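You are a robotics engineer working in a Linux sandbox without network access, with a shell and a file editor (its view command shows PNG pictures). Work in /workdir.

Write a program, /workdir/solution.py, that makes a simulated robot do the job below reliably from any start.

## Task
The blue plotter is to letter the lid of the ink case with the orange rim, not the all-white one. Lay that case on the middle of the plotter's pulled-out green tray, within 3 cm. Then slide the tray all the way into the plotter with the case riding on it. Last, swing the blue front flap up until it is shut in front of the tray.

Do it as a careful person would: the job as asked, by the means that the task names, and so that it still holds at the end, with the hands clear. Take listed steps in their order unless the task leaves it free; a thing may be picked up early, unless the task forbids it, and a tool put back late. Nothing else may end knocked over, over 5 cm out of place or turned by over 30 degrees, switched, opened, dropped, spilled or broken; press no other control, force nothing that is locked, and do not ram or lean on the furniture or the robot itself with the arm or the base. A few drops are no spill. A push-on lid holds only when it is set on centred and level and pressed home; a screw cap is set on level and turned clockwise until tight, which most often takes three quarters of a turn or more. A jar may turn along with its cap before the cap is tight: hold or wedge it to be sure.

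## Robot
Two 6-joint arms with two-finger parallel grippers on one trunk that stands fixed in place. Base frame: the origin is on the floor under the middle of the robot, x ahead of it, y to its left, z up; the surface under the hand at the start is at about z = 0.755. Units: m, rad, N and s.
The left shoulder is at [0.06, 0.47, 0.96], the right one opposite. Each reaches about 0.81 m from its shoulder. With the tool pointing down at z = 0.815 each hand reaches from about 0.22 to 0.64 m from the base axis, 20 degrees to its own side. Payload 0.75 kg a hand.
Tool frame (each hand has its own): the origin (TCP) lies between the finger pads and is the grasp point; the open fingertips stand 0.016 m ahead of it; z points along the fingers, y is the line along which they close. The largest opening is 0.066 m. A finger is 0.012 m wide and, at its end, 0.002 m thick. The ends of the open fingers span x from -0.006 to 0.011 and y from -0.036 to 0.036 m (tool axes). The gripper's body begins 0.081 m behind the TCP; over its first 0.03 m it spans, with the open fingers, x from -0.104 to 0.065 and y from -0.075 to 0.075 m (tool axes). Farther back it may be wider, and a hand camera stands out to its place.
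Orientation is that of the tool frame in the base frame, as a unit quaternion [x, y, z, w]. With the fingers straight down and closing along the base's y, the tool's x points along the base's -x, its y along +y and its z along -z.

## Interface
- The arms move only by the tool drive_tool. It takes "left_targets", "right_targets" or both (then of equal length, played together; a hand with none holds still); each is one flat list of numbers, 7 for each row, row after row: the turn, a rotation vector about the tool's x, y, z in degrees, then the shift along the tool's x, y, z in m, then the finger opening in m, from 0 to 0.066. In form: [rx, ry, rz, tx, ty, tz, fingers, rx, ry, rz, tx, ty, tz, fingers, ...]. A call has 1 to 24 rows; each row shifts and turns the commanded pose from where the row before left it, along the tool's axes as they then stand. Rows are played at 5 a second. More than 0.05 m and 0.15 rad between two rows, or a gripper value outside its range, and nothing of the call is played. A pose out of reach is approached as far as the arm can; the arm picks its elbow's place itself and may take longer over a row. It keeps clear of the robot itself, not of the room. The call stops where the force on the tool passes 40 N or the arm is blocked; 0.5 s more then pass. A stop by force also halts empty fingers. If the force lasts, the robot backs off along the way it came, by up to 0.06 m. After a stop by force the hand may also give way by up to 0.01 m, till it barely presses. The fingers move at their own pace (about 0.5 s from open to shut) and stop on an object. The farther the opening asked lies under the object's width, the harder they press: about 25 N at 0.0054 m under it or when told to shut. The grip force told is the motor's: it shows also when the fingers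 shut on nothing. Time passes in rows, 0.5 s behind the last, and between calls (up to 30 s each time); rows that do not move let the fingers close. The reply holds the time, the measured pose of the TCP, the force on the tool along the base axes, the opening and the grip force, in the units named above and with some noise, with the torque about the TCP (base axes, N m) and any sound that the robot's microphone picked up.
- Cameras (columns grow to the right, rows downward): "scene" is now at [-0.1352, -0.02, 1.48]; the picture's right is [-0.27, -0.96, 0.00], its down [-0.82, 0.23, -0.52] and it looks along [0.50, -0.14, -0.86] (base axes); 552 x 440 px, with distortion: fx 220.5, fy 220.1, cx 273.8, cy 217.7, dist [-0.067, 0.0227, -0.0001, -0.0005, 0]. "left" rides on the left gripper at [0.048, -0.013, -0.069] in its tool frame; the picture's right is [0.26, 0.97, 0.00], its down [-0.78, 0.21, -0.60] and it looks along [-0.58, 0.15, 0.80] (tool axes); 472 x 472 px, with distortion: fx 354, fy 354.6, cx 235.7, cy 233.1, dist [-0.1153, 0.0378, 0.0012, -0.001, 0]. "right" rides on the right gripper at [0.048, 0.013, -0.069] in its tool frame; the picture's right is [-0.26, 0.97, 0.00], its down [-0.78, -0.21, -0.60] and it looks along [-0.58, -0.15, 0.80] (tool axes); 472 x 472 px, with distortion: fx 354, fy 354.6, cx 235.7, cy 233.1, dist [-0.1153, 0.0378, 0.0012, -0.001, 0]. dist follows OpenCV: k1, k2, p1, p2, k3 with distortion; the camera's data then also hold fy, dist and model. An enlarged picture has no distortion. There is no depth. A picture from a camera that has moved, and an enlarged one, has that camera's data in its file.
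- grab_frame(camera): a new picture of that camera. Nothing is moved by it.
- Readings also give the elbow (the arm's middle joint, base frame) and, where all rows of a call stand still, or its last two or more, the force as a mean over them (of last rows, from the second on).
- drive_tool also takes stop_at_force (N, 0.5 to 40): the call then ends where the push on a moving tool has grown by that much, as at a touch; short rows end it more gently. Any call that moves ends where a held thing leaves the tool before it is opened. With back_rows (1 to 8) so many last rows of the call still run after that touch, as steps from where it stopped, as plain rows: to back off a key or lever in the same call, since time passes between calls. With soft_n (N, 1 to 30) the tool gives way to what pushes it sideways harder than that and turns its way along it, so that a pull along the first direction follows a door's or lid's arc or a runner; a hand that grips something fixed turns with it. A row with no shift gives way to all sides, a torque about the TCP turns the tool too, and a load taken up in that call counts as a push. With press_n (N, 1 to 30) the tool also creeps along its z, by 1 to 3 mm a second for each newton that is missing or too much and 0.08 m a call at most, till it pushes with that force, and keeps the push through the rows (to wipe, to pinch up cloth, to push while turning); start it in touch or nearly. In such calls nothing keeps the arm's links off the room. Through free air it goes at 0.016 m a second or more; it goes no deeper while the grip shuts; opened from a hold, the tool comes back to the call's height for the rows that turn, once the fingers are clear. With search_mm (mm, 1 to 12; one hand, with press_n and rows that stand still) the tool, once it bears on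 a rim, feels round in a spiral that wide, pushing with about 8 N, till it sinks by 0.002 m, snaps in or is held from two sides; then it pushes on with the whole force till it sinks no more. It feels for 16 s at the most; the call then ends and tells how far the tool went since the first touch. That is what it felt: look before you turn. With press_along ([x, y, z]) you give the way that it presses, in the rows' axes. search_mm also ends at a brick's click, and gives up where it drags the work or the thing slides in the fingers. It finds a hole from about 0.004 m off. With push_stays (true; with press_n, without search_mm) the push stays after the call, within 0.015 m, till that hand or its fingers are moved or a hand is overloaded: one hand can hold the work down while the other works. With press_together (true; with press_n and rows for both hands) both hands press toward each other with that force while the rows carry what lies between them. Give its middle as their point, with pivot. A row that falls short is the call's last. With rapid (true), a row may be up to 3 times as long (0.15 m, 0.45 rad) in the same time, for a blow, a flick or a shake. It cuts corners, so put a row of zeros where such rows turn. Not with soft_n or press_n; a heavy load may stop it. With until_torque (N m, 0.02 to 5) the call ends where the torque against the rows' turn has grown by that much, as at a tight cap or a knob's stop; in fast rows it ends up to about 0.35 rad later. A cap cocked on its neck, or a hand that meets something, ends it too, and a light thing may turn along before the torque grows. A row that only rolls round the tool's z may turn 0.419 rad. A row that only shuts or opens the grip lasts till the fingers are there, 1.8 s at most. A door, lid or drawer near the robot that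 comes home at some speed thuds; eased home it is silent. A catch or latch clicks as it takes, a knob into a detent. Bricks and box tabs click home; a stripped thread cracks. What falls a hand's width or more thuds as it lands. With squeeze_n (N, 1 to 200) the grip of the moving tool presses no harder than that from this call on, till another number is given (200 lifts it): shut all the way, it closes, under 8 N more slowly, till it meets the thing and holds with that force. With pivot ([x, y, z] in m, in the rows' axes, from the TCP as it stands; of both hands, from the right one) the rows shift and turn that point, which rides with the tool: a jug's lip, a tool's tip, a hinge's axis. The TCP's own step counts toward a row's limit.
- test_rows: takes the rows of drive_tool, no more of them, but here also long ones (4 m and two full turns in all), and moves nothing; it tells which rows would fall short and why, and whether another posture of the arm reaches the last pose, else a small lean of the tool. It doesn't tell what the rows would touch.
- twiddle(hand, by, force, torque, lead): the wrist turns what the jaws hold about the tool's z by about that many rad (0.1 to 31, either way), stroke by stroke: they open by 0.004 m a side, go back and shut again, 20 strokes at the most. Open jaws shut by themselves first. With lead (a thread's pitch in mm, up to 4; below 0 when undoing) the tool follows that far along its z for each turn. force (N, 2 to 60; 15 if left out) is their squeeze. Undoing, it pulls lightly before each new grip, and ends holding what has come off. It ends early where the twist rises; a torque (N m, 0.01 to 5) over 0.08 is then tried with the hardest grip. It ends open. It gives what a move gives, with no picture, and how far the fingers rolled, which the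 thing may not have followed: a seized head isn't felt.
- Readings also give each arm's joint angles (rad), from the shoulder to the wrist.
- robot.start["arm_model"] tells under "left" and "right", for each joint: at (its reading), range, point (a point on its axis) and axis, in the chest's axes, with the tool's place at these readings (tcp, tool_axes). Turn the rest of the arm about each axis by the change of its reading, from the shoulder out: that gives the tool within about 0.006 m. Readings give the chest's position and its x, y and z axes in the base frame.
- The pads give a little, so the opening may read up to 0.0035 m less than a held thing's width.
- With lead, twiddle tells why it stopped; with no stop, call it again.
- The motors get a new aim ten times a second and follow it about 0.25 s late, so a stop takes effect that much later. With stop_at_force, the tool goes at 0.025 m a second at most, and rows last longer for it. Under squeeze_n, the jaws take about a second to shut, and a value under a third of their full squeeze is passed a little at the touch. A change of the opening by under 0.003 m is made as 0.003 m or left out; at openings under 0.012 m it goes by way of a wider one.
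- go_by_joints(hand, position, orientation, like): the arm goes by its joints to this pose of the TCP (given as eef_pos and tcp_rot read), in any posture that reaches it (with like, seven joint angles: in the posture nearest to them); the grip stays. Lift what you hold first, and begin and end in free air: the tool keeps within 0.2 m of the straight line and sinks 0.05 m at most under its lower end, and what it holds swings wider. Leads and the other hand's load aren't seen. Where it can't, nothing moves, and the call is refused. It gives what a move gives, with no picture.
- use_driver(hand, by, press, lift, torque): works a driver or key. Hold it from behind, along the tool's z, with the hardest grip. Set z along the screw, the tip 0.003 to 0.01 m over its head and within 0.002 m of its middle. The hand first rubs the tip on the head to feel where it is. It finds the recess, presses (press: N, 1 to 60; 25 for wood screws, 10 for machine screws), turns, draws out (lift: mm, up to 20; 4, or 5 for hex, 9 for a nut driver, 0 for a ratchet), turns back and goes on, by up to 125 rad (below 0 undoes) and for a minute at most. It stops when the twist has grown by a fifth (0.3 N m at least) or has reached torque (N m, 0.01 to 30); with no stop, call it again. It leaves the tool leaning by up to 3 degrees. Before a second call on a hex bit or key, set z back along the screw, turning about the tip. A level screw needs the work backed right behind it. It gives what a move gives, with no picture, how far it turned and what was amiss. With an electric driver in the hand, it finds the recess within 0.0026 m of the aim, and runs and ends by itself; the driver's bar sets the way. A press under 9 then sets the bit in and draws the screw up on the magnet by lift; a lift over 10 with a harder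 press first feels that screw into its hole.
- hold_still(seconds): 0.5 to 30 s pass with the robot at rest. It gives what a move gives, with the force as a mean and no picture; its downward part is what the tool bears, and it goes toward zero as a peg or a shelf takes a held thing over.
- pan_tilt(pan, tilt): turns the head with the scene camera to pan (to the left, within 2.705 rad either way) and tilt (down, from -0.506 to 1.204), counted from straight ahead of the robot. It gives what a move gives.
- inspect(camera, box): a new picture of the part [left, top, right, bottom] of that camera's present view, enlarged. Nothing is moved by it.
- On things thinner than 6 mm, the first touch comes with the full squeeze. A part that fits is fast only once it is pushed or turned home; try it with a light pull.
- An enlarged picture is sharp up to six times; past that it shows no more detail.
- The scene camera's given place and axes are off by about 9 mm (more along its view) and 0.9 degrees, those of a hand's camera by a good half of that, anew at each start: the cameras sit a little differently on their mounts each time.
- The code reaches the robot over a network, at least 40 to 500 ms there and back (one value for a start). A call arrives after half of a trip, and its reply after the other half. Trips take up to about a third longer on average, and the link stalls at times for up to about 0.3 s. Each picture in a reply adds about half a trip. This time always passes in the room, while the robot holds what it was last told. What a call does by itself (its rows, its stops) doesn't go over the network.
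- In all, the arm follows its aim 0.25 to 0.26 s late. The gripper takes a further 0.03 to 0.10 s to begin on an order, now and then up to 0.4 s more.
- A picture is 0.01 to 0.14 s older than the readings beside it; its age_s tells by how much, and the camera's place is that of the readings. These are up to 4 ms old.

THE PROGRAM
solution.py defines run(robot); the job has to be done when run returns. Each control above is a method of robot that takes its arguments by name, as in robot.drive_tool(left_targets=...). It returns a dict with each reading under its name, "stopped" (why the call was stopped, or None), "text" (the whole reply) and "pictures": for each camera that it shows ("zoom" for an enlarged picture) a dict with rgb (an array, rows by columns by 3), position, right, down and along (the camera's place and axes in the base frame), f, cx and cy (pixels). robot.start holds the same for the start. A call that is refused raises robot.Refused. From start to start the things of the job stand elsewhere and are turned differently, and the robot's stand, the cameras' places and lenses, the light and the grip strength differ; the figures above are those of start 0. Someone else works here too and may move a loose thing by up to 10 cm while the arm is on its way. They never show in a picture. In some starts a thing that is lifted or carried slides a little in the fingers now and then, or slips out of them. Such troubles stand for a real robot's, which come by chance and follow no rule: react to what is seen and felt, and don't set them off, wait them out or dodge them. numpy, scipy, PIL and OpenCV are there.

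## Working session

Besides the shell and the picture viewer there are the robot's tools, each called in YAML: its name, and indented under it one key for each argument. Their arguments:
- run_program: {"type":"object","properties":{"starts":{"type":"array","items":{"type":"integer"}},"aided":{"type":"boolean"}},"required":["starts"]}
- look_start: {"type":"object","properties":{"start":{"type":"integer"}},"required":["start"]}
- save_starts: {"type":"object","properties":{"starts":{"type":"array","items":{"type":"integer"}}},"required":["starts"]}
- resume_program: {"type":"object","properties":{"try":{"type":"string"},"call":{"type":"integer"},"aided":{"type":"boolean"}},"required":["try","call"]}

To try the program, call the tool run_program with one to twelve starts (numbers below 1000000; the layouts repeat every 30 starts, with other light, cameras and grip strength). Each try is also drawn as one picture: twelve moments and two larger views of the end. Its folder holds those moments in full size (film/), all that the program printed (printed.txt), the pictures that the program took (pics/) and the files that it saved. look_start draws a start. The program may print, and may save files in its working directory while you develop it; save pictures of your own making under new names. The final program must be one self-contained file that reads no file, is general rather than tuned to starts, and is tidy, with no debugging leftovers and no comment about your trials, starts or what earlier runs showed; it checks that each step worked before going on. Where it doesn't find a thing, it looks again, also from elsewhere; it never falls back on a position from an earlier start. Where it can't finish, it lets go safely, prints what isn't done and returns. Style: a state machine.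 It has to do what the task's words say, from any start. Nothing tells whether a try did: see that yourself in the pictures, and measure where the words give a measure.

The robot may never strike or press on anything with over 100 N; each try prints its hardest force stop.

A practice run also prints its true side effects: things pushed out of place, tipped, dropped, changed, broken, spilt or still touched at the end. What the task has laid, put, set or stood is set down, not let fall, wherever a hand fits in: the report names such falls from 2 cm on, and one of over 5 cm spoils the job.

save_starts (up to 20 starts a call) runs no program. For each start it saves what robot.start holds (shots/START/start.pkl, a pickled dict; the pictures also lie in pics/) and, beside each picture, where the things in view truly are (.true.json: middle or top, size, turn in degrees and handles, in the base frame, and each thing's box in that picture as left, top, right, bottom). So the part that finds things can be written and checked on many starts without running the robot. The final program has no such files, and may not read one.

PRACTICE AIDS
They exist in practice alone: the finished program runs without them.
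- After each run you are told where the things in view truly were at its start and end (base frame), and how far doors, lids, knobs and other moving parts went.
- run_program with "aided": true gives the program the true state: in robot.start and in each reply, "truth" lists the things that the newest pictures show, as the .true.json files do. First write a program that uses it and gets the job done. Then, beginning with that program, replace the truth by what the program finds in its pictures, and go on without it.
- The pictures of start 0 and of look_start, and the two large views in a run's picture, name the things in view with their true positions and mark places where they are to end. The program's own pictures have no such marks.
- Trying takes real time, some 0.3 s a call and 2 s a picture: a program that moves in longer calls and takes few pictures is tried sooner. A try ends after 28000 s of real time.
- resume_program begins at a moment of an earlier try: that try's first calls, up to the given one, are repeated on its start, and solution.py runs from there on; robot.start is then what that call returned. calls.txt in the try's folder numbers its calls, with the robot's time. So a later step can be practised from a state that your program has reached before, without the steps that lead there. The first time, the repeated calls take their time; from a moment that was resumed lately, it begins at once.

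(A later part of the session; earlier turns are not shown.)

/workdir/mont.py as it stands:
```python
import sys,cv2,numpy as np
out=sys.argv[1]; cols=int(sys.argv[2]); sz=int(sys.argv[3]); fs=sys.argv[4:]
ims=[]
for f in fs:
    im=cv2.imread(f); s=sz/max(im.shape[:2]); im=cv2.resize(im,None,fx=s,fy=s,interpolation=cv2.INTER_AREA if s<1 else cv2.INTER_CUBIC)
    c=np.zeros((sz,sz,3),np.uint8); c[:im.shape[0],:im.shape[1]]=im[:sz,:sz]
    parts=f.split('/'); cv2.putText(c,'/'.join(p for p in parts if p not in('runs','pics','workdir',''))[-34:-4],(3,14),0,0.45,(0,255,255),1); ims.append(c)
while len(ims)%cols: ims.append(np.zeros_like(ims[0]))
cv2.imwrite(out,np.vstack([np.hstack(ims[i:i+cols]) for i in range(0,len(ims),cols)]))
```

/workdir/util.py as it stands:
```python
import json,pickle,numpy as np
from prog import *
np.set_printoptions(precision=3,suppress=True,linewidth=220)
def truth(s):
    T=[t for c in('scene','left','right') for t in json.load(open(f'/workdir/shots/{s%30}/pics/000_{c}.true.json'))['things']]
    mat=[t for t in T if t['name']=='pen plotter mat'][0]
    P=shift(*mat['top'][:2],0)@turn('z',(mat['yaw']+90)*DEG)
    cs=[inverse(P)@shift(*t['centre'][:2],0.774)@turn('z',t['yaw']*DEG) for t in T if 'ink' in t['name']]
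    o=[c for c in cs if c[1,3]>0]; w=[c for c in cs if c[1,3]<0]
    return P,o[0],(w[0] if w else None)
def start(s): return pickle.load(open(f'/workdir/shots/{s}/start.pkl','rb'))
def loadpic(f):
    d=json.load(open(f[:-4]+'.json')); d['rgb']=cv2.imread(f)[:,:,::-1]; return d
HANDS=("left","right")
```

run_program:
  starts: [121,122,125,127,131,133,136,139,144,145,146,147]

```text
start 121: the program ran to its end; ended at 133 s after 89 calls; force stops 0; side effects: none; picture: runs/027_start121/film.png
truly, at the start (base frame, m): shut ink case middle [0.292, 0.263, 0.764], turned 178.0 degrees; pen plotter mat top [0.48, -0.035, 0.787], turned -90.0 degrees; pen plotter bed middle [0.477, -0.035, 0.784], slid to 0.135 (shut 0.0, open 0.135); pen plotter flap middle [0.483, -0.035, 0.774], turned to 90.0 degrees (shut 0.0, open 90.0); pen plotter start button middle [0.557, -0.207, 0.895], slid to -0.0 (shut 0.0, open 0.003); shut ink case middle [0.36, -0.184, 0.764], turned 180.0 degrees; pen plotter power button middle [0.557, -0.257, 0.895], slid to -0.0 (shut 0.0, open 0.003); pen plotter middle [0.615, -0.035, 0.839], turned -90.0 degrees; jar lid middle [0.705, 0.305, 0.934], turned 180.0 degrees; jar lid middle [0.635, 0.41, 0.919], turned 180.0 degrees
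truly, at the end (base frame, m): shut ink case middle [0.614, -0.036, 0.796], turned -30.0 degrees; pen plotter mat top [0.615, -0.035, 0.787], turned -90.0 degrees; pen plotter bed middle [0.612, -0.035, 0.784], slid to 0.0001 (shut 0.0, open 0.135); pen plotter flap middle [0.531, -0.035, 0.816], turned to -0.0 degrees (shut 0.0, open 90.0); shut ink case middle [0.36, -0.184, 0.764], turned 180.0 degrees; pen plotter power button middle [0.557, -0.257, 0.895], slid to -0.0 (shut 0.0, open 0.003); pen plotter start button middle [0.557, -0.207, 0.895], slid to -0.0 (shut 0.0, open 0.003)
truly, parts that move: pen plotter bed slides from 0 (shut) to 135 (open) mm: 135 at the start, -0 to 135 on the way, 0.1 at the end; pen plotter flap turns from 0 (shut) to 90 (open) degrees: 90 at the start, -0 to 90 on the way, -0 at the end; pen plotter start button slides from 0 (shut) to 3 (open) mm: -0 at the start, -0 to -0 on the way, -0 at the end; pen plotter power button slides from 0 (shut) to 3 (open) mm: -0 at the start, -0 to -0 on the way, -0 at the end; credenza top right drawer slides from 0 (shut) to 315 (open) mm: 0 at the start, 0 to 0 on the way, 0 at the end; pen plotter carriage slides from -170 (shut) to 170 (open) mm: 150 at the start, 150 to 150 on the way, 150 at the end; pen plotter pen holder slides from -40 (shut) to 40 (open) mm: 0 at the start, 0 to 0 on the way, -0 at the end; pen plotter pen slides from 0 (shut) to 6 (open) mm: -0 at the start, -0 to -0 on the way, -0 at the end
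Done.

start 122: the program ran to its end; ended at 107 s after 84 calls; force stops 0; side effects: none; picture: runs/027_start122/film.png
truly, at the start (base frame, m): shut ink case middle [0.042, 0.891, 0.764], turned -135.0 degrees; pen plotter mat top [0.258, 0.845, 0.787], turned -45.0 degrees; pen plotter bed middle [0.256, 0.843, 0.784], slid to 0.135 (shut 0.0, open 0.135); pen plotter flap middle [0.26, 0.847, 0.774], turned to 90.0 degrees (shut 0.0, open 90.0); shut ink case middle [0.325, 0.608, 0.764], turned -135.0 degrees; pen plotter power button middle [0.47, 0.743, 0.895], slid to -0.0 (shut 0.0, open 0.003); pen plotter start button middle [0.435, 0.778, 0.895], slid to -0.0 (shut 0.0, open 0.003)
truly, at the end (base frame, m): pen plotter bed middle [0.352, 0.939, 0.784], slid to 0.0 (shut 0.0, open 0.135); pen plotter flap middle [0.294, 0.881, 0.816], turned to -0.0 degrees (shut 0.0, open 90.0); shut ink case middle [0.325, 0.608, 0.764], turned -135.0 degrees; pen plotter pen middle [0.46, 0.834, 0.81], slid to -0.0 (shut 0.0, open 0.006)
truly, parts that move: pen plotter bed slides from 0 (shut) to 135 (open) mm: 135 at the start, -0 to 135 on the way, 0 at the end; pen plotter flap turns from 0 (shut) to 90 (open) degrees: 90 at the start, -0 to 90 on the way, -0 at the end; pen plotter power button slides from 0 (shut) to 3 (open) mm: -0 at the start, -0 to -0 on the way, -0 at the end; pen plotter start button slides from 0 (shut) to 3 (open) mm: -0 at the start, -0 to -0 on the way, -0 at the end; pen plotter pen slides from 0 (shut) to 6 (open) mm: -0 at the start, -0 to -0 on the way, -0 at the end; credenza top right drawer slides from 0 (shut) to 315 (open) mm: 0 at the start, 0 to 0 on the way, 0 at the end; credenza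 top left drawer slides from 0 (shut) to 315 (open) mm: 0 at the start, 0 to 0 on the way, 0 at the end; credenza middle right drawer slides from 0 (shut) to 315 (open) mm: 0 at the start, 0 to 0 on the way, 0 at the end
Done.

start 125: the program ran to its end; ended at 172 s after 121 calls; force stops 0; side effects: none; picture: runs/027_start125/film.png
truly, at the start (base frame, m): shut ink case middle [0.582, 0.168, 0.764], turned 135.0 degrees; pen plotter mat top [0.562, -0.117, 0.787], turned -135.0 degrees; pen plotter bed middle [0.56, -0.115, 0.784], slid to 0.135 (shut 0.0, open 0.135); pen plotter flap middle [0.564, -0.119, 0.774], turned to 90.0 degrees (shut 0.0, open 90.0); shut ink case middle [0.299, -0.115, 0.764], turned 135.0 degrees; pen plotter power button middle [0.46, -0.328, 0.895], slid to -0.0 (shut 0.0, open 0.003); pen plotter start button middle [0.495, -0.293, 0.895], slid to -0.0 (shut 0.0, open 0.003)
truly, at the end (base frame, m): shut ink case middle [0.657, -0.215, 0.796], turned 163.0 degrees; pen plotter mat top [0.658, -0.212, 0.787], turned -135.0 degrees; pen plotter bed middle [0.656, -0.21, 0.784], slid to 0.0 (shut 0.0, open 0.135); pen plotter flap middle [0.598, -0.153, 0.816], turned to -0.0 degrees (shut 0.0, open 90.0); pen plotter power button middle [0.46, -0.328, 0.895], slid to -0.0 (shut 0.0, open 0.003); pen plotter start button middle [0.495, -0.293, 0.895], slid to -0.0 (shut 0.0, open 0.003); pen plotter carriage middle [0.552, -0.318, 0.839], slid to 0.15 (shut -0.17, open 0.17); shut ink case middle [0.299, -0.115, 0.764], turned 135.0 degrees
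truly, parts that move: pen plotter bed slides from 0 (shut) to 135 (open) mm: 135 at the start, -0 to 135 on the way, 0 at the end; pen plotter flap turns from 0 (shut) to 90 (open) degrees: 90 at the start, -0 to 90 on the way, -0 at the end; pen plotter power button slides from 0 (shut) to 3 (open) mm: -0 at the start, -0 to -0 on the way, -0 at the end; pen plotter start button slides from 0 (shut) to 3 (open) mm: -0 at the start, -0 to -0 on the way, -0 at the end; credenza top right drawer slides from 0 (shut) to 315 (open) mm: 0 at the start, 0 to 0 on the way, 0 at the end; pen plotter carriage slides from -170 (shut) to 170 (open) mm: 150 at the start, 150 to 150 on the way, 150 at the end; pen plotter pen holder slides from -40 (shut) to 40 (open) mm: 0 at the start, 0 to 0 on the way, -0 at the end; pen plotter pen slides from 0 (shut) to 6 (open) mm: -0 at the start, -0 to -0 on the way, -0 at the end
APPROACH: the case is not where it was
Done.

start 127: the program ran to its end; ended at 124 s after 94 calls; force stops 0; side effects: none; picture: runs/027_start127/film.png
truly, at the start (base frame, m): shut ink case middle [0.404, 0.264, 0.764], turned -90.0 degrees; pen plotter mat top [0.53, 0.065, 0.787], turned -90.0 degrees; pen plotter bed middle [0.527, 0.065, 0.784], slid to 0.135 (shut 0.0, open 0.135); pen plotter flap middle [0.533, 0.065, 0.774], turned to 90.0 degrees (shut 0.0, open 90.0); shut ink case middle [0.317, -0.12, 0.764], turned 180.0 degrees; pen plotter start button middle [0.607, -0.107, 0.895], slid to -0.0 (shut 0.0, open 0.003); pen plotter power button middle [0.607, -0.157, 0.895], slid to -0.0 (shut 0.0, open 0.003); pen plotter pen holder middle [0.665, -0.085, 0.815], slid to 0.0 (shut -0.04, open 0.04);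 pen plotter pen middle [0.665, -0.085, 0.81], slid to -0.0 (shut 0.0, open 0.006); pen plotter middle [0.665, 0.065, 0.839], turned -90.0 degrees; credenza top right drawer middle [0.503, 0.066, 0.621], slid to 0.0 (shut 0.0, open 0.315)
truly, at the end (base frame, m): shut ink case middle [0.663, 0.064, 0.796], turned -30.0 degrees; pen plotter mat top [0.665, 0.065, 0.787], turned -90.0 degrees; pen plotter bed middle [0.662, 0.065, 0.784], slid to 0.0 (shut 0.0, open 0.135); pen plotter flap middle [0.581, 0.065, 0.816], turned to -0.0 degrees (shut 0.0, open 90.0); shut ink case middle [0.317, -0.12, 0.764], turned 180.0 degrees
truly, parts that move: pen plotter bed slides from 0 (shut) to 135 (open) mm: 135 at the start, -0 to 135 on the way, 0 at the end; pen plotter flap turns from 0 (shut) to 90 (open) degrees: 90 at the start, -0 to 90 on the way, -0 at the end; pen plotter start button slides from 0 (shut) to 3 (open) mm: -0 at the start, -0 to -0 on the way, -0 at the end; pen plotter power button slides from 0 (shut) to 3 (open) mm: -0 at the start, -0 to -0 on the way, -0 at the end; pen plotter pen holder slides from -40 (shut) to 40 (open) mm: 0 at the start, 0 to 0 on the way, -0 at the end; pen plotter pen slides from 0 (shut) to 6 (open) mm: -0 at the start, -0 to -0 on the way, -0 at the end; credenza top right drawer slides from 0 (shut) to 315 (open) mm: 0 at the start, 0 to 0 on the way, 0 at the end; credenza top left drawer slides from 0 (shut) to 315 (open) mm: 0 at the start, 0 to 0 on the way, 0 at the end
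GRASP: the case is not where it was
Done.

start 131: the program ran to its end; ended at 152 s after 103 calls; force stops 0; side effects: none; picture: runs/027_start131/film.png
truly, at the start (base frame, m): shut ink case middle [0.561, 0.105, 0.764], turned 47.0 degrees; pen plotter mat top [0.562, -0.117, 0.787], turned -135.0 degrees; pen plotter bed middle [0.56, -0.115, 0.784], slid to 0.135 (shut 0.0, open 0.135); pen plotter flap middle [0.564, -0.119, 0.774], turned to 90.0 degrees (shut 0.0, open 90.0); pen plotter power button middle [0.46, -0.328, 0.895], slid to -0.0 (shut 0.0, open 0.003); pen plotter start button middle [0.495, -0.293, 0.895], slid to -0.0 (shut 0.0, open 0.003); shut ink case middle [0.31, -0.199, 0.764], turned 135.0 degrees; pen plotter middle [0.658, -0.212, 0.839], turned -135.0 degrees
truly, at the end (base frame, m): shut ink case middle [0.66, -0.212, 0.796], turned -16.0 degrees; pen plotter mat top [0.658, -0.212, 0.787], turned -135.0 degrees; pen plotter bed middle [0.656, -0.21, 0.784], slid to 0.0 (shut 0.0, open 0.135); pen plotter flap middle [0.598, -0.153, 0.816], turned to -0.0 degrees (shut 0.0, open 90.0); pen plotter power button middle [0.46, -0.328, 0.895], slid to -0.0 (shut 0.0, open 0.003); pen plotter start button middle [0.495, -0.293, 0.895], slid to -0.0 (shut 0.0, open 0.003); shut ink case middle [0.31, -0.199, 0.764], turned 135.0 degrees
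truly, parts that move: pen plotter bed slides from 0 (shut) to 135 (open) mm: 135 at the start, -0 to 135 on the way, 0 at the end; pen plotter flap turns from 0 (shut) to 90 (open) degrees: 90 at the start, -0 to 90 on the way, -0 at the end; pen plotter power button slides from 0 (shut) to 3 (open) mm: -0 at the start, -0 to -0 on the way, -0 at the end; pen plotter start button slides from 0 (shut) to 3 (open) mm: -0 at the start, -0 to -0 on the way, -0 at the end; credenza top right drawer slides from 0 (shut) to 315 (open) mm: 0 at the start, 0 to 0 on the way, 0 at the end; pen plotter carriage slides from -170 (shut) to 170 (open) mm: 150 at the start, 150 to 150 on the way, 150 at the end; pen plotter pen holder slides from -40 (shut) to 40 (open) mm: 0 at the start, 0 to 0 on the way, 0 at the end; pen plotter pen slides from 0 (shut) to 6 (open) mm: -0 at the start, -0 to -0 on the way, -0 at the end
DRAG: the case is not where it was
Done.

start 133: the program ran to its end; ended at 137 s after 90 calls; force stops 0; side effects: none; picture: runs/027_start133/film.png
truly, at the start (base frame, m): shut ink case middle [0.175, 0.674, 0.764], turned -137.0 degrees; pen plotter mat top [0.47, 0.633, 0.787], turned -45.0 degrees; pen plotter bed middle [0.468, 0.631, 0.784], slid to 0.135 (shut 0.0, open 0.135); pen plotter flap middle [0.472, 0.635, 0.774], turned to 90.0 degrees (shut 0.0, open 90.0); jar lid middle [0.265, 1.057, 0.919], turned -135.0 degrees; wired paper posy middle [0.265, 1.057, 0.861], turned -15.0 degrees; wired paper posy middle [0.265, 1.057, 0.832], turned -55.0 degrees; flower jar middle [0.265, 1.057, 0.83], turned -135.0 degrees; craft book middle [0.208, 1.122, 0.858], turned -45.0 degrees; wired paper posy middle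 [0.265, 1.057, 0.803], turned -95.0 degrees; craft book middle [0.19, 1.139, 0.854], turned -45.0 degrees; mesh magazine file middle [0.196, 1.147, 0.92], turned -45.0 degrees; wired paper posy middle [0.265, 1.057, 0.774], turned -135.0 degrees; craft book middle [0.14, 1.189, 0.9], turned -45.0 degrees; jar lid middle [0.389, 1.032, 0.934], turned -135.0 degrees; craft book middle [0.122, 1.207, 0.896], turned -45.0 degrees
truly, at the end (base frame, m): shut ink case middle [0.562, 0.728, 0.796], turned 75.0 degrees; pen plotter bed middle [0.564, 0.727, 0.784], slid to 0.0 (shut 0.0, open 0.135); pen plotter flap middle [0.506, 0.669, 0.816], turned to -0.0 degrees (shut 0.0, open 90.0)
truly, parts that move: pen plotter bed slides from 0 (shut) to 135 (open) mm: 135 at the start, -0 to 135 on the way, 0 at the end; pen plotter flap turns from 0 (shut) to 90 (open) degrees: 90 at the start, -0 to 90 on the way, -0 at the end; credenza top right drawer slides from 0 (shut) to 315 (open) mm: 0 at the start, 0 to 0 on the way, 0 at the end; credenza top left drawer slides from 0 (shut) to 315 (open) mm: 0 at the start, 0 to 0 on the way, 0 at the end; credenza middle left drawer slides from 0 (shut) to 315 (open) mm: 0 at the start, 0 to 0 on the way, 0 at the end; credenza middle right drawer slides from 0 (shut) to 315 (open) mm: 0 at the start, 0 to 0 on the way, 0 at the end; pen plotter power button slides from 0 (shut) to 3 (open) mm: -0 at the start, -0 to -0 on the way, -0 at the end; pen plotter start button slides from 0 (shut) to 3 (open) mm: -0 at the start, -0 to -0 on the way, -0 at the end
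Done.

start 136: the program ran to its end; ended at 119 s after 87 calls; force stops 0; side effects: none; picture: runs/027_start136/film.png
truly, at the start (base frame, m): shut ink case middle [0.45, -0.65, 0.764], turned 89.0 degrees; pen plotter bed middle [0.265, -0.727, 0.784], slid to 0.135 (shut 0.0, open 0.135); pen plotter flap middle [0.265, -0.733, 0.774], turned to 90.0 degrees (shut 0.0, open 90.0); credenza top right drawer middle [0.266, -0.703, 0.621], slid to 0.0 (shut 0.0, open 0.315); pen plotter middle [0.265, -0.865, 0.839], turned -180.0 degrees
truly, at the end (base frame, m): shut ink case middle [0.272, -0.856, 0.796], turned 77.0 degrees; pen plotter bed middle [0.265, -0.862, 0.784], slid to 0.0 (shut 0.0, open 0.135); pen plotter flap middle [0.265, -0.781, 0.816], turned to -0.0 degrees (shut 0.0, open 90.0); pen plotter start button middle [0.093, -0.807, 0.895], slid to -0.0 (shut 0.0, open 0.003); pen plotter power button middle [0.043, -0.807, 0.895], slid to -0.0 (shut 0.0, open 0.003)
truly, parts that move: pen plotter bed slides from 0 (shut) to 135 (open) mm: 135 at the start, -0 to 135 on the way, 0 at the end; pen plotter flap turns from 0 (shut) to 90 (open) degrees: 90 at the start, -0 to 90 on the way, -0 at the end; credenza top right drawer slides from 0 (shut) to 315 (open) mm: 0 at the start, 0 to 0 on the way, 0 at the end; pen plotter start button slides from 0 (shut) to 3 (open) mm: -0 at the start, -0 to -0 on the way, -0 at the end; pen plotter power button slides from 0 (shut) to 3 (open) mm: -0 at the start, -0 to -0 on the way, -0 at the end; credenza top left drawer slides from 0 (shut) to 315 (open) mm: 0 at the start, 0 to 0 on the way, 0 at the end; credenza middle right drawer slides from 0 (shut)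 to 315 (open) mm: 0 at the start, 0 to 0 on the way, 0 at the end; credenza middle left drawer slides from 0 (shut) to 315 (open) mm: 0 at the start, 0 to 0 on the way, 0 at the end
Done.

start 139: the program ran to its end; ended at 150 s after 94 calls; force stops 0; side effects: none; picture: runs/027_start139/film.png
truly, at the start (base frame, m): shut ink case middle [0.68, -0.325, 0.764], turned 90.0 degrees; pen plotter mat top [0.465, -0.53, 0.787], turned -180.0 degrees; pen plotter bed middle [0.465, -0.527, 0.784], slid to 0.135 (shut 0.0, open 0.135); pen plotter flap middle [0.465, -0.533, 0.774], turned to 90.0 degrees (shut 0.0, open 90.0); pen plotter start button middle [0.293, -0.607, 0.895], slid to -0.0 (shut 0.0, open 0.003); pen plotter power button middle [0.243, -0.607, 0.895], slid to -0.0 (shut 0.0, open 0.003); shut ink case middle [0.28, -0.325, 0.764], turned 90.0 degrees; pen plotter middle [0.465, -0.665, 0.839], turned -180.0 degrees
truly, at the end (base frame, m): shut ink case middle [0.466, -0.662, 0.796], turned -60.0 degrees; pen plotter bed middle [0.465, -0.662, 0.784], slid to 0.0 (shut 0.0, open 0.135); pen plotter flap middle [0.465, -0.581, 0.816], turned to -0.0 degrees (shut 0.0, open 90.0); pen plotter power button middle [0.243, -0.607, 0.895], slid to -0.0 (shut 0.0, open 0.003); pen plotter start button middle [0.293, -0.607, 0.895], slid to -0.0 (shut 0.0, open 0.003); shut ink case middle [0.28, -0.325, 0.764], turned 90.0 degrees; pen plotter middle [0.465, -0.665, 0.839], turned -180.0 degrees
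truly, parts that move: pen plotter bed slides from 0 (shut) to 135 (open) mm: 135 at the start, -0 to 135 on the way, 0 at the end; pen plotter flap turns from 0 (shut) to 90 (open) degrees: 90 at the start, -0 to 90 on the way, -0 at the end; pen plotter start button slides from 0 (shut) to 3 (open) mm: -0 at the start, -0 to -0 on the way, -0 at the end; pen plotter power button slides from 0 (shut) to 3 (open) mm: -0 at the start, -0 to -0 on the way, -0 at the end; credenza top right drawer slides from 0 (shut) to 315 (open) mm: 0 at the start, 0 to 0 on the way, 0 at the end; credenza top left drawer slides from 0 (shut) to 315 (open) mm: 0 at the start, 0 to 0 on the way, 0 at the end; credenza middle right drawer slides from 0 (shut) to 315 (open) mm: 0 at the start, 0 to 0 on the way, 0 at the end; pen plotter carriage slides from -170 (shut) to 170 (open) mm: 150 at the start, 150 to 150 on the way, 150 at the end
DRAG: the case is not where it was
Done.

start 144: the program ran to its end; ended at 124 s after 101 calls; force stops 0; side effects: none; picture: runs/027_start144/film.png
truly, at the start (base frame, m): shut ink case middle [0.615, -0.106, 0.764], turned 135.0 degrees; pen plotter mat top [0.562, -0.329, 0.787], turned -135.0 degrees; pen plotter bed middle [0.56, -0.327, 0.784], slid to 0.135 (shut 0.0, open 0.135); pen plotter flap middle [0.564, -0.331, 0.774], turned to 90.0 degrees (shut 0.0, open 90.0); shut ink case middle [0.332, -0.389, 0.764], turned 135.0 degrees; pen plotter start button middle [0.495, -0.505, 0.895], slid to -0.0 (shut 0.0, open 0.003); pen plotter middle [0.658, -0.424, 0.839], turned -135.0 degrees; roller embosser middle [0.559, 0.912, 0.819], turned -135.0 degrees
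truly, at the end (base frame, m): pen plotter bed middle [0.656, -0.422, 0.784], slid to 0.0 (shut 0.0, open 0.135); pen plotter flap middle [0.598, -0.365, 0.816], turned to -0.0 degrees (shut 0.0, open 90.0); shut ink case middle [0.332, -0.389, 0.764], turned 135.0 degrees
truly, parts that move: pen plotter bed slides from 0 (shut) to 135 (open) mm: 135 at the start, -0 to 135 on the way, 0 at the end; pen plotter flap turns from 0 (shut) to 90 (open) degrees: 90 at the start, -0 to 90 on the way, -0 at the end; pen plotter start button slides from 0 (shut) to 3 (open) mm: -0 at the start, -0 to -0 on the way, -0 at the end; credenza top right drawer slides from 0 (shut) to 315 (open) mm: 0 at the start, 0 to 0 on the way, 0 at the end; pen plotter power button slides from 0 (shut) to 3 (open) mm: -0 at the start, -0 to -0 on the way, -0 at the end; credenza middle right drawer slides from 0 (shut) to 315 (open) mm: 0 at the start, 0 to 0 on the way, 0 at the end; credenza top left drawer slides from 0 (shut) to 315 (open) mm: 0 at the start, 0 to 0 on the way, 0 at the end; pen plotter carriage slides from -170 (shut) to 170 (open) mm: 150 at the start, 150 to 150 on the way, 150 at the end
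APPROACH: the case is not where it was
Done.

start 145: the program ran to its end; ended at 115 s after 88 calls; force stops 0; side effects: none; picture: runs/027_start145/film.png
truly, at the start (base frame, m): shut ink case middle [0.735, -0.333, 0.764], turned 2.0 degrees; pen plotter mat top [0.515, -0.48, 0.787], turned -180.0 degrees; pen plotter bed middle [0.515, -0.477, 0.784], slid to 0.135 (shut 0.0, open 0.135); pen plotter flap middle [0.515, -0.483, 0.774], turned to 90.0 degrees (shut 0.0, open 90.0); pen plotter start button middle [0.343, -0.557, 0.895], slid to -0.0 (shut 0.0, open 0.003); pen plotter power button middle [0.293, -0.557, 0.895], slid to -0.0 (shut 0.0, open 0.003); shut ink case middle [0.33, -0.326, 0.764], turned 90.0 degrees; pen plotter middle [0.515, -0.615, 0.839], turned -180.0 degrees; credenza top right drawer middle [0.516, -0.453, 0.621], slid to 0.0 (shut 0.0, open 0.315)
truly, at the end (base frame, m): shut ink case middle [0.519, -0.595, 0.796], turned -57.0 degrees; pen plotter bed middle [0.515, -0.612, 0.784], slid to 0.0 (shut 0.0, open 0.135); pen plotter flap middle [0.515, -0.531, 0.816], turned to -0.0 degrees (shut 0.0, open 90.0); pen plotter power button middle [0.293, -0.558, 0.895], slid to -0.0 (shut 0.0, open 0.003); pen plotter start button middle [0.343, -0.558, 0.895], slid to -0.0 (shut 0.0, open 0.003); shut ink case middle [0.33, -0.326, 0.764], turned 90.0 degrees; pen plotter middle [0.515, -0.615, 0.839], turned -180.0 degrees
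truly, parts that move: pen plotter bed slides from 0 (shut) to 135 (open) mm: 135 at the start, -0 to 135 on the way, 0 at the end; pen plotter flap turns from 0 (shut) to 90 (open) degrees: 90 at the start, -0 to 90 on the way, -0 at the end; pen plotter start button slides from 0 (shut) to 3 (open) mm: -0 at the start, -0 to -0 on the way, -0 at the end; pen plotter power button slides from 0 (shut) to 3 (open) mm: -0 at the start, -0 to -0 on the way, -0 at the end; credenza top right drawer slides from 0 (shut) to 315 (open) mm: 0 at the start, 0 to 0 on the way, 0 at the end; credenza middle right drawer slides from 0 (shut) to 315 (open) mm: 0 at the start, 0 to 0 on the way, 0 at the end; credenza top left drawer slides from 0 (shut) to 315 (open) mm: 0 at the start, 0 to 0 on the way, 0 at the end; pen plotter carriage slides from -170 (shut) to 170 (open) mm: 150 at the start, 150 to 150 on the way, 150 at the end
Done.

start 146: the program ran to its end; ended at 145 s after 115 calls; force stops 0; side effects: none; picture: runs/027_start146/film.png
truly, at the start (base frame, m): shut ink case middle [0.607, 0.107, 0.764], turned 47.0 degrees; pen plotter mat top [0.562, -0.117, 0.787], turned -135.0 degrees; pen plotter bed middle [0.56, -0.115, 0.784], slid to 0.135 (shut 0.0, open 0.135); pen plotter flap middle [0.564, -0.119, 0.774], turned to 90.0 degrees (shut 0.0, open 90.0); pen plotter power button middle [0.46, -0.328, 0.895], slid to -0.0 (shut 0.0, open 0.003); pen plotter start button middle [0.495, -0.293, 0.895], slid to -0.0 (shut 0.0, open 0.003); shut ink case middle [0.288, -0.104, 0.764], turned 135.0 degrees; pen plotter middle [0.658, -0.212, 0.839], turned -135.0 degrees
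truly, at the end (base frame, m): shut ink case middle [0.657, -0.212, 0.796], turned -17.0 degrees; pen plotter mat top [0.658, -0.212, 0.787], turned -135.0 degrees; pen plotter bed middle [0.656, -0.21, 0.784], slid to 0.0 (shut 0.0, open 0.135); pen plotter flap middle [0.598, -0.153, 0.816], turned to -0.0 degrees (shut 0.0, open 90.0); pen plotter power button middle [0.46, -0.328, 0.895], slid to -0.0 (shut 0.0, open 0.003); pen plotter start button middle [0.495, -0.293, 0.895], slid to -0.0 (shut 0.0, open 0.003); shut ink case middle [0.288, -0.104, 0.764], turned 135.0 degrees
truly, parts that move: pen plotter bed slides from 0 (shut) to 135 (open) mm: 135 at the start, -0 to 135 on the way, 0 at the end; pen plotter flap turns from 0 (shut) to 90 (open) degrees: 90 at the start, -0 to 90 on the way, -0 at the end; pen plotter power button slides from 0 (shut) to 3 (open) mm: -0 at the start, -0 to -0 on the way, -0 at the end; pen plotter start button slides from 0 (shut) to 3 (open) mm: -0 at the start, -0 to -0 on the way, -0 at the end; credenza top right drawer slides from 0 (shut) to 315 (open) mm: 0 at the start, 0 to 0 on the way, 0 at the end; pen plotter carriage slides from -170 (shut) to 170 (open) mm: 150 at the start, 150 to 150 on the way, 150 at the end; credenza top left drawer slides from 0 (shut) to 315 (open) mm: 0 at the start, 0 to 0 on the way, 0 at the end; credenza middle right drawer slides from 0 (shut) to 315 (open) mm: 0 at the start, 0 to 0 on the way, 0 at the end
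Done.

start 147: the program ran to its end; ended at 194 s after 138 calls; force stops 3, the hardest at 44 N; side effects: none; picture: runs/027_start147/film.png
truly, at the start (base frame, m): shut ink case middle [0.272, -0.088, 0.764], turned 1.0 degrees; pen plotter mat top [0.43, -0.335, 0.787], turned -90.0 degrees; pen plotter bed middle [0.427, -0.335, 0.784], slid to 0.135 (shut 0.0, open 0.135); pen plotter flap middle [0.433, -0.335, 0.774], turned to 90.0 degrees (shut 0.0, open 90.0); pen plotter start button middle [0.507, -0.507, 0.895], slid to -0.0 (shut 0.0, open 0.003); pen plotter power button middle [0.507, -0.557, 0.895], slid to -0.0 (shut 0.0, open 0.003); pen plotter middle [0.565, -0.335, 0.839], turned -90.0 degrees; shut ink case middle [0.261, -0.52, 0.764], turned 180.0 degrees; jar lid middle [0.585, 0.11, 0.919], turned 180.0 degrees; wired paper posy middle [0.585, 0.11, 0.861], turned -60.0 degrees; wired paper posy middle [0.585, 0.11, 0.832], turned -100.0 degrees; flower jar middle [0.585, 0.11, 0.83], turned 180.0 degrees; wired paper posy middle [0.585, 0.11, 0.803], turned -140.0 degrees; jar lid middle [0.655, 0.005, 0.934], turned 180.0 degrees; wired paper posy middle [0.585, 0.11, 0.774], turned 180.0 degrees; wired paper posy middle [0.655, 0.005, 0.874], turned -60.0 degrees
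truly, at the end (base frame, m): shut ink case middle [0.562, -0.335, 0.796], turned -29.0 degrees; pen plotter bed middle [0.562, -0.335, 0.784], slid to 0.0 (shut 0.0, open 0.135); pen plotter flap middle [0.481, -0.335, 0.816], turned to -0.0 degrees (shut 0.0, open 90.0); shut ink case middle [0.261, -0.52, 0.764], turned 180.0 degrees; pen plotter start button middle [0.507, -0.507, 0.895], slid to -0.0 (shut 0.0, open 0.003); pen plotter power button middle [0.507, -0.557, 0.895], slid to -0.0 (shut 0.0, open 0.003); pen plotter middle [0.565, -0.335, 0.839], turned -90.0 degrees; craft book middle [0.59, 0.342, 0.892], turned -90.0 degrees; craft book middle [0.59, 0.317, 0.896], turned -90.0 degrees; craft book middle [0.59, 0.292, 0.9], turned -90.0 degrees
truly, parts that move: pen plotter bed slides from 0 (shut) to 135 (open) mm: 135 at the start, -0 to 135 on the way, 0 at the end; pen plotter flap turns from 0 (shut) to 90 (open) degrees: 90 at the start, -0 to 90 on the way, -0 at the end; pen plotter start button slides from 0 (shut) to 3 (open) mm: -0 at the start, -0 to -0 on the way, -0 at the end; pen plotter power button slides from 0 (shut) to 3 (open) mm: -0 at the start, -0 to -0 on the way, -0 at the end; pen plotter pen slides from 0 (shut) to 6 (open) mm: -0 at the start, -0 to -0 on the way, -0 at the end; pen plotter pen holder slides from -40 (shut) to 40 (open) mm: 0 at the start, 0 to 0 on the way, -0 at the end; pen plotter carriage slides from -170 (shut) to 170 (open) mm: 150 at the start, 150 to 150 on the way, 150 at the end
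Done.
```

```bash
cd /workdir && md5sum solution.py final_v17.py && python3 t20.py runs/027_start122 runs/027_start144 runs/027_start147 runs/027_start145 2>&1 | tail -40; ls runs/027_start147
```

```text
76c1e9c2681d5cc3c9577392ee494191  solution.py
76c1e9c2681d5cc3c9577392ee494191  final_v17.py
122 ['036 top [-2.  5.]', '066 slot [-0.  4.]']
144 ['058 top [-4. -2.]', '086 slot [-3. -2.]']
147 ['111 top [-1. -0.]', '136 slot [ 1. -2.]']
145 ['037 top [-18.   4.]', '070 slot [-18.   3.]']
calls.txt
film
film.png
pics
printed.txt
solution.py
```

```bash
cd /workdir && cat runs/027_start147/printed.txt; cut -c1-200 runs/027_start147/calls.txt | head -160
```

```text
Done.
1 1.4 s pan_tilt
2 3.3 s drive_tool
3 7.8 s drive_tool
4 8.0 s grab_frame
5 8.5 s inspect
6 8.8 s inspect
7 9.4 s inspect
8 10.1 s grab_frame
9 12.3 s drive_tool
10 12.6 s grab_frame
11 16.0 s drive_tool
12 16.2 s grab_frame
13 18.0 s drive_tool
14 18.2 s grab_frame
15 19.9 s drive_tool
16 20.1 s grab_frame
17 21.8 s drive_tool
18 22.9 s drive_tool
19 23.1 s grab_frame
20 24.3 s drive_tool
21 29.2 s drive_tool
22 29.4 s grab_frame
23 30.7 s drive_tool
24 31.6 s drive_tool
25 32.6 s drive_tool
26 33.5 s drive_tool
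27 35.8 s drive_tool
28 38.0 s drive_tool
29 39.9 s drive_tool
30 40.1 s grab_frame
31 43.0 s drive_tool
32 43.2 s grab_frame
33 46.9 s drive_tool
34 50.3 s drive_tool
35 51.9 s drive_tool
36 53.2 s drive_tool
37 54.1 s drive_tool
38 55.1 s drive_tool
39 56.1 s drive_tool
40 57.0 s drive_tool
41 58.2 s drive_tool
42 59.5 s drive_tool
43 60.7 s drive_tool
44 61.6 s drive_tool
45 62.6 s drive_tool
46 68.1 s drive_tool
47 69.0 s drive_tool
48 69.9 s drive_tool
49 71.0 s drive_tool
50 72.1 s drive_tool
51 73.0 s drive_tool
52 73.9 s drive_tool
53 74.8 s drive_tool
54 77.3 s drive_tool
55 78.8 s drive_tool
56 79.0 s grab_frame
57 82.2 s drive_tool
58 84.0 s drive_tool
59 85.5 s drive_tool
60 89.4 s drive_tool
61 90.3 s drive_tool
62 91.2 s drive_tool
63 92.1 s drive_tool
64 93.0 s drive_tool
65 94.0 s drive_tool
66 94.9 s drive_tool
67 95.8 s drive_tool
68 96.9 s drive_tool
69 98.2 s drive_tool
70 100.1 s drive_tool
71 100.3 s grab_frame
72 103.3 s drive_tool
73 103.5 s grab_frame
74 105.3 s drive_tool
75 105.5 s grab_frame
76 107.2 s drive_tool
77 107.4 s grab_frame
78 109.1 s drive_tool
79 110.2 s drive_tool
80 110.4 s grab_frame
81 111.6 s drive_tool
82 113.7 s drive_tool
83 113.9 s grab_frame
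84 115.2 s drive_tool
85 116.2 s drive_tool
86 117.1 s drive_tool
87 118.0 s drive_tool
88 118.9 s drive_tool
89 121.3 s drive_tool
90 123.4 s drive_tool
91 126.3 s drive_tool
92 126.5 s grab_frame
93 131.1 s drive_tool
94 132.7 s drive_tool
95 134.0 s drive_tool
96 134.9 s drive_tool
97 135.8 s drive_tool
98 136.7 s drive_tool
99 137.6 s drive_tool
100 139.0 s drive_tool
101 140.5 s drive_tool
102 141.6 s drive_tool
103 142.5 s drive_tool
104 148.1 s drive_tool
105 149.0 s drive_tool
106 149.9 s drive_tool
107 150.8 s drive_tool
108 151.7 s drive_tool
109 152.6 s drive_tool
110 153.5 s drive_tool
111 156.1 s drive_tool
112 157.6 s drive_tool
113 157.8 s grab_frame
114 160.1 s drive_tool
115 161.2 s drive_tool
116 162.5 s drive_tool
117 163.6 s drive_tool
118 164.6 s drive_tool
119 165.5 s drive_tool
120 166.4 s drive_tool
121 167.3 s drive_tool
122 168.2 s drive_tool
123 169.5 s drive_tool
124 170.4 s drive_tool
125 171.4 s drive_tool
126 172.3 s drive_tool
127 173.2 s drive_tool
128 174.1 s drive_tool
129 177.7 s drive_tool
130 178.8 s drive_tool
131 179.7 s drive_tool
132 179.9 s grab_frame
133 182.9 s drive_tool
134 184.1 s drive_tool
135 185.2 s drive_tool
136 186.1 s drive_tool
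137 188.4 s drive_tool
138 193.5 s drive_tool
```

View /workdir/runs/027_start147/film.png

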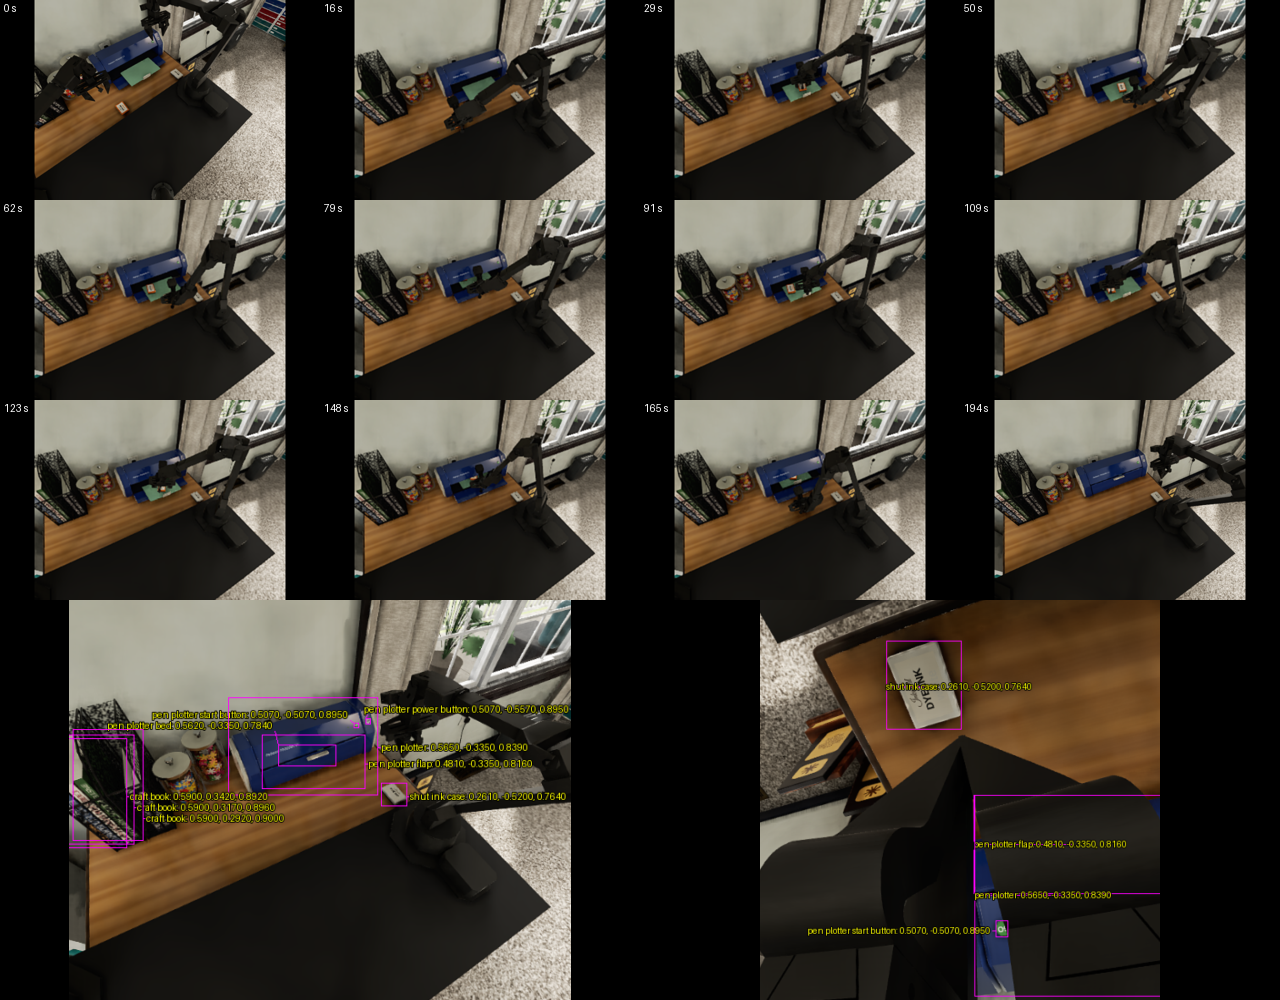

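```bash
cd /workdir && ls runs/027_start147/pics runs/027_start147/film; wc -l solution.py
```

```text
runs/027_start147/film:
00_0s.png
01_16s.png
02_29s.png
03_50s.png
04_62s.png
05_79s.png
06_91s.png
07_109s.png
08_123s.png
09_148s.png
10_165s.png
11_194s.png

runs/027_start147/pics:
000_left.json
000_left.png
000_right.json
000_right.png
000_scene.json
000_scene.png
005_scene.json
005_scene.png
006_zoom.json
006_zoom.png
007_zoom.json
007_zoom.png
008_zoom.json
008_zoom.png
009_right.json
009_right.png
011_right.json
011_right.png
014_right.json
014_right.png
016_right.json
016_right.png
018_right.json
018_right.png
022_right.json
022_right.png
026_right.json
026_right.png
035_right.json
035_right.png
038_right.json
038_right.png
067_right.json
067_right.png
086_right.json
086_right.png
089_right.json
089_right.png
091_right.json
091_right.png
093_right.json
093_right.png
097_right.json
097_right.png
100_right.json
100_right.png
111_right.json
111_right.png
136_right.json
136_right.png
157_right.json
157_right.png
1676 solution.py
```

```bash
cd /workdir && P=runs/027_start147/pics; python3 mont.py /tmp/m147.png 4 400 $P/035_right.png $P/038_right.png $P/067_right.png $P/086_right.png $P/089_right.png $P/111_right.png $P/136_right.png $P/157_right.png; cat t20.py | head -60
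```

```text
from util import *
import sys,glob
# measure the case against the tray in every hand picture of a run that shows the whole tray
for run in sys.argv[1:]:
    s=int(run.split('start')[1]); P,_,_=truth(s); out=[]
    for f in sorted(glob.glob(run+'/pics/0*_left.png')+glob.glob(run+'/pics/0*_right.png')+glob.glob(run+'/pics/1*_*t.png'))[-5:]:
        for dx,gain in ((0,1),(TRAY_TRAVEL,2.5)):
            v=View(loadpic(f),shift(-dx,0,0)@inverse(P)); v.rgb=v.rgb*gain
            if dx and not (v.pose[2,2]>-0.45): continue
            if not dx and v.pose[2,2]>-0.45: continue
            c=fit_tray(v,place(v.pose),np.r_[0.015,0.015,0.008,[4*DEG]*3],None if not dx else finger_mask(v,inverse(make_pose(start(0)[f[:-4].split('_')[-1]+'_eef_pos'],Rotation.from_quat(start(0)[f[:-4].split('_')[-1]+'_tcp_rot']).as_matrix()))@View(start(0)['pictures'][f[:-4].split('_')[-1]]).pose,OPEN))
            if c is None: continue
            v.pose=c@v.pose
            if dx: m=orange_middle(v,np.zeros(v.rgb.shape[:2],bool))
            else:
                m=find_orange_case(v,lambda c:0.806,(0.005,0.1)); m=None if m is None else place(m)[:2]
            if m is not None: out.append('%s %s %s'%(f.split('/')[-1][:3],'slot' if dx else 'top',np.round(m*1000)))
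    print(s,out)
```

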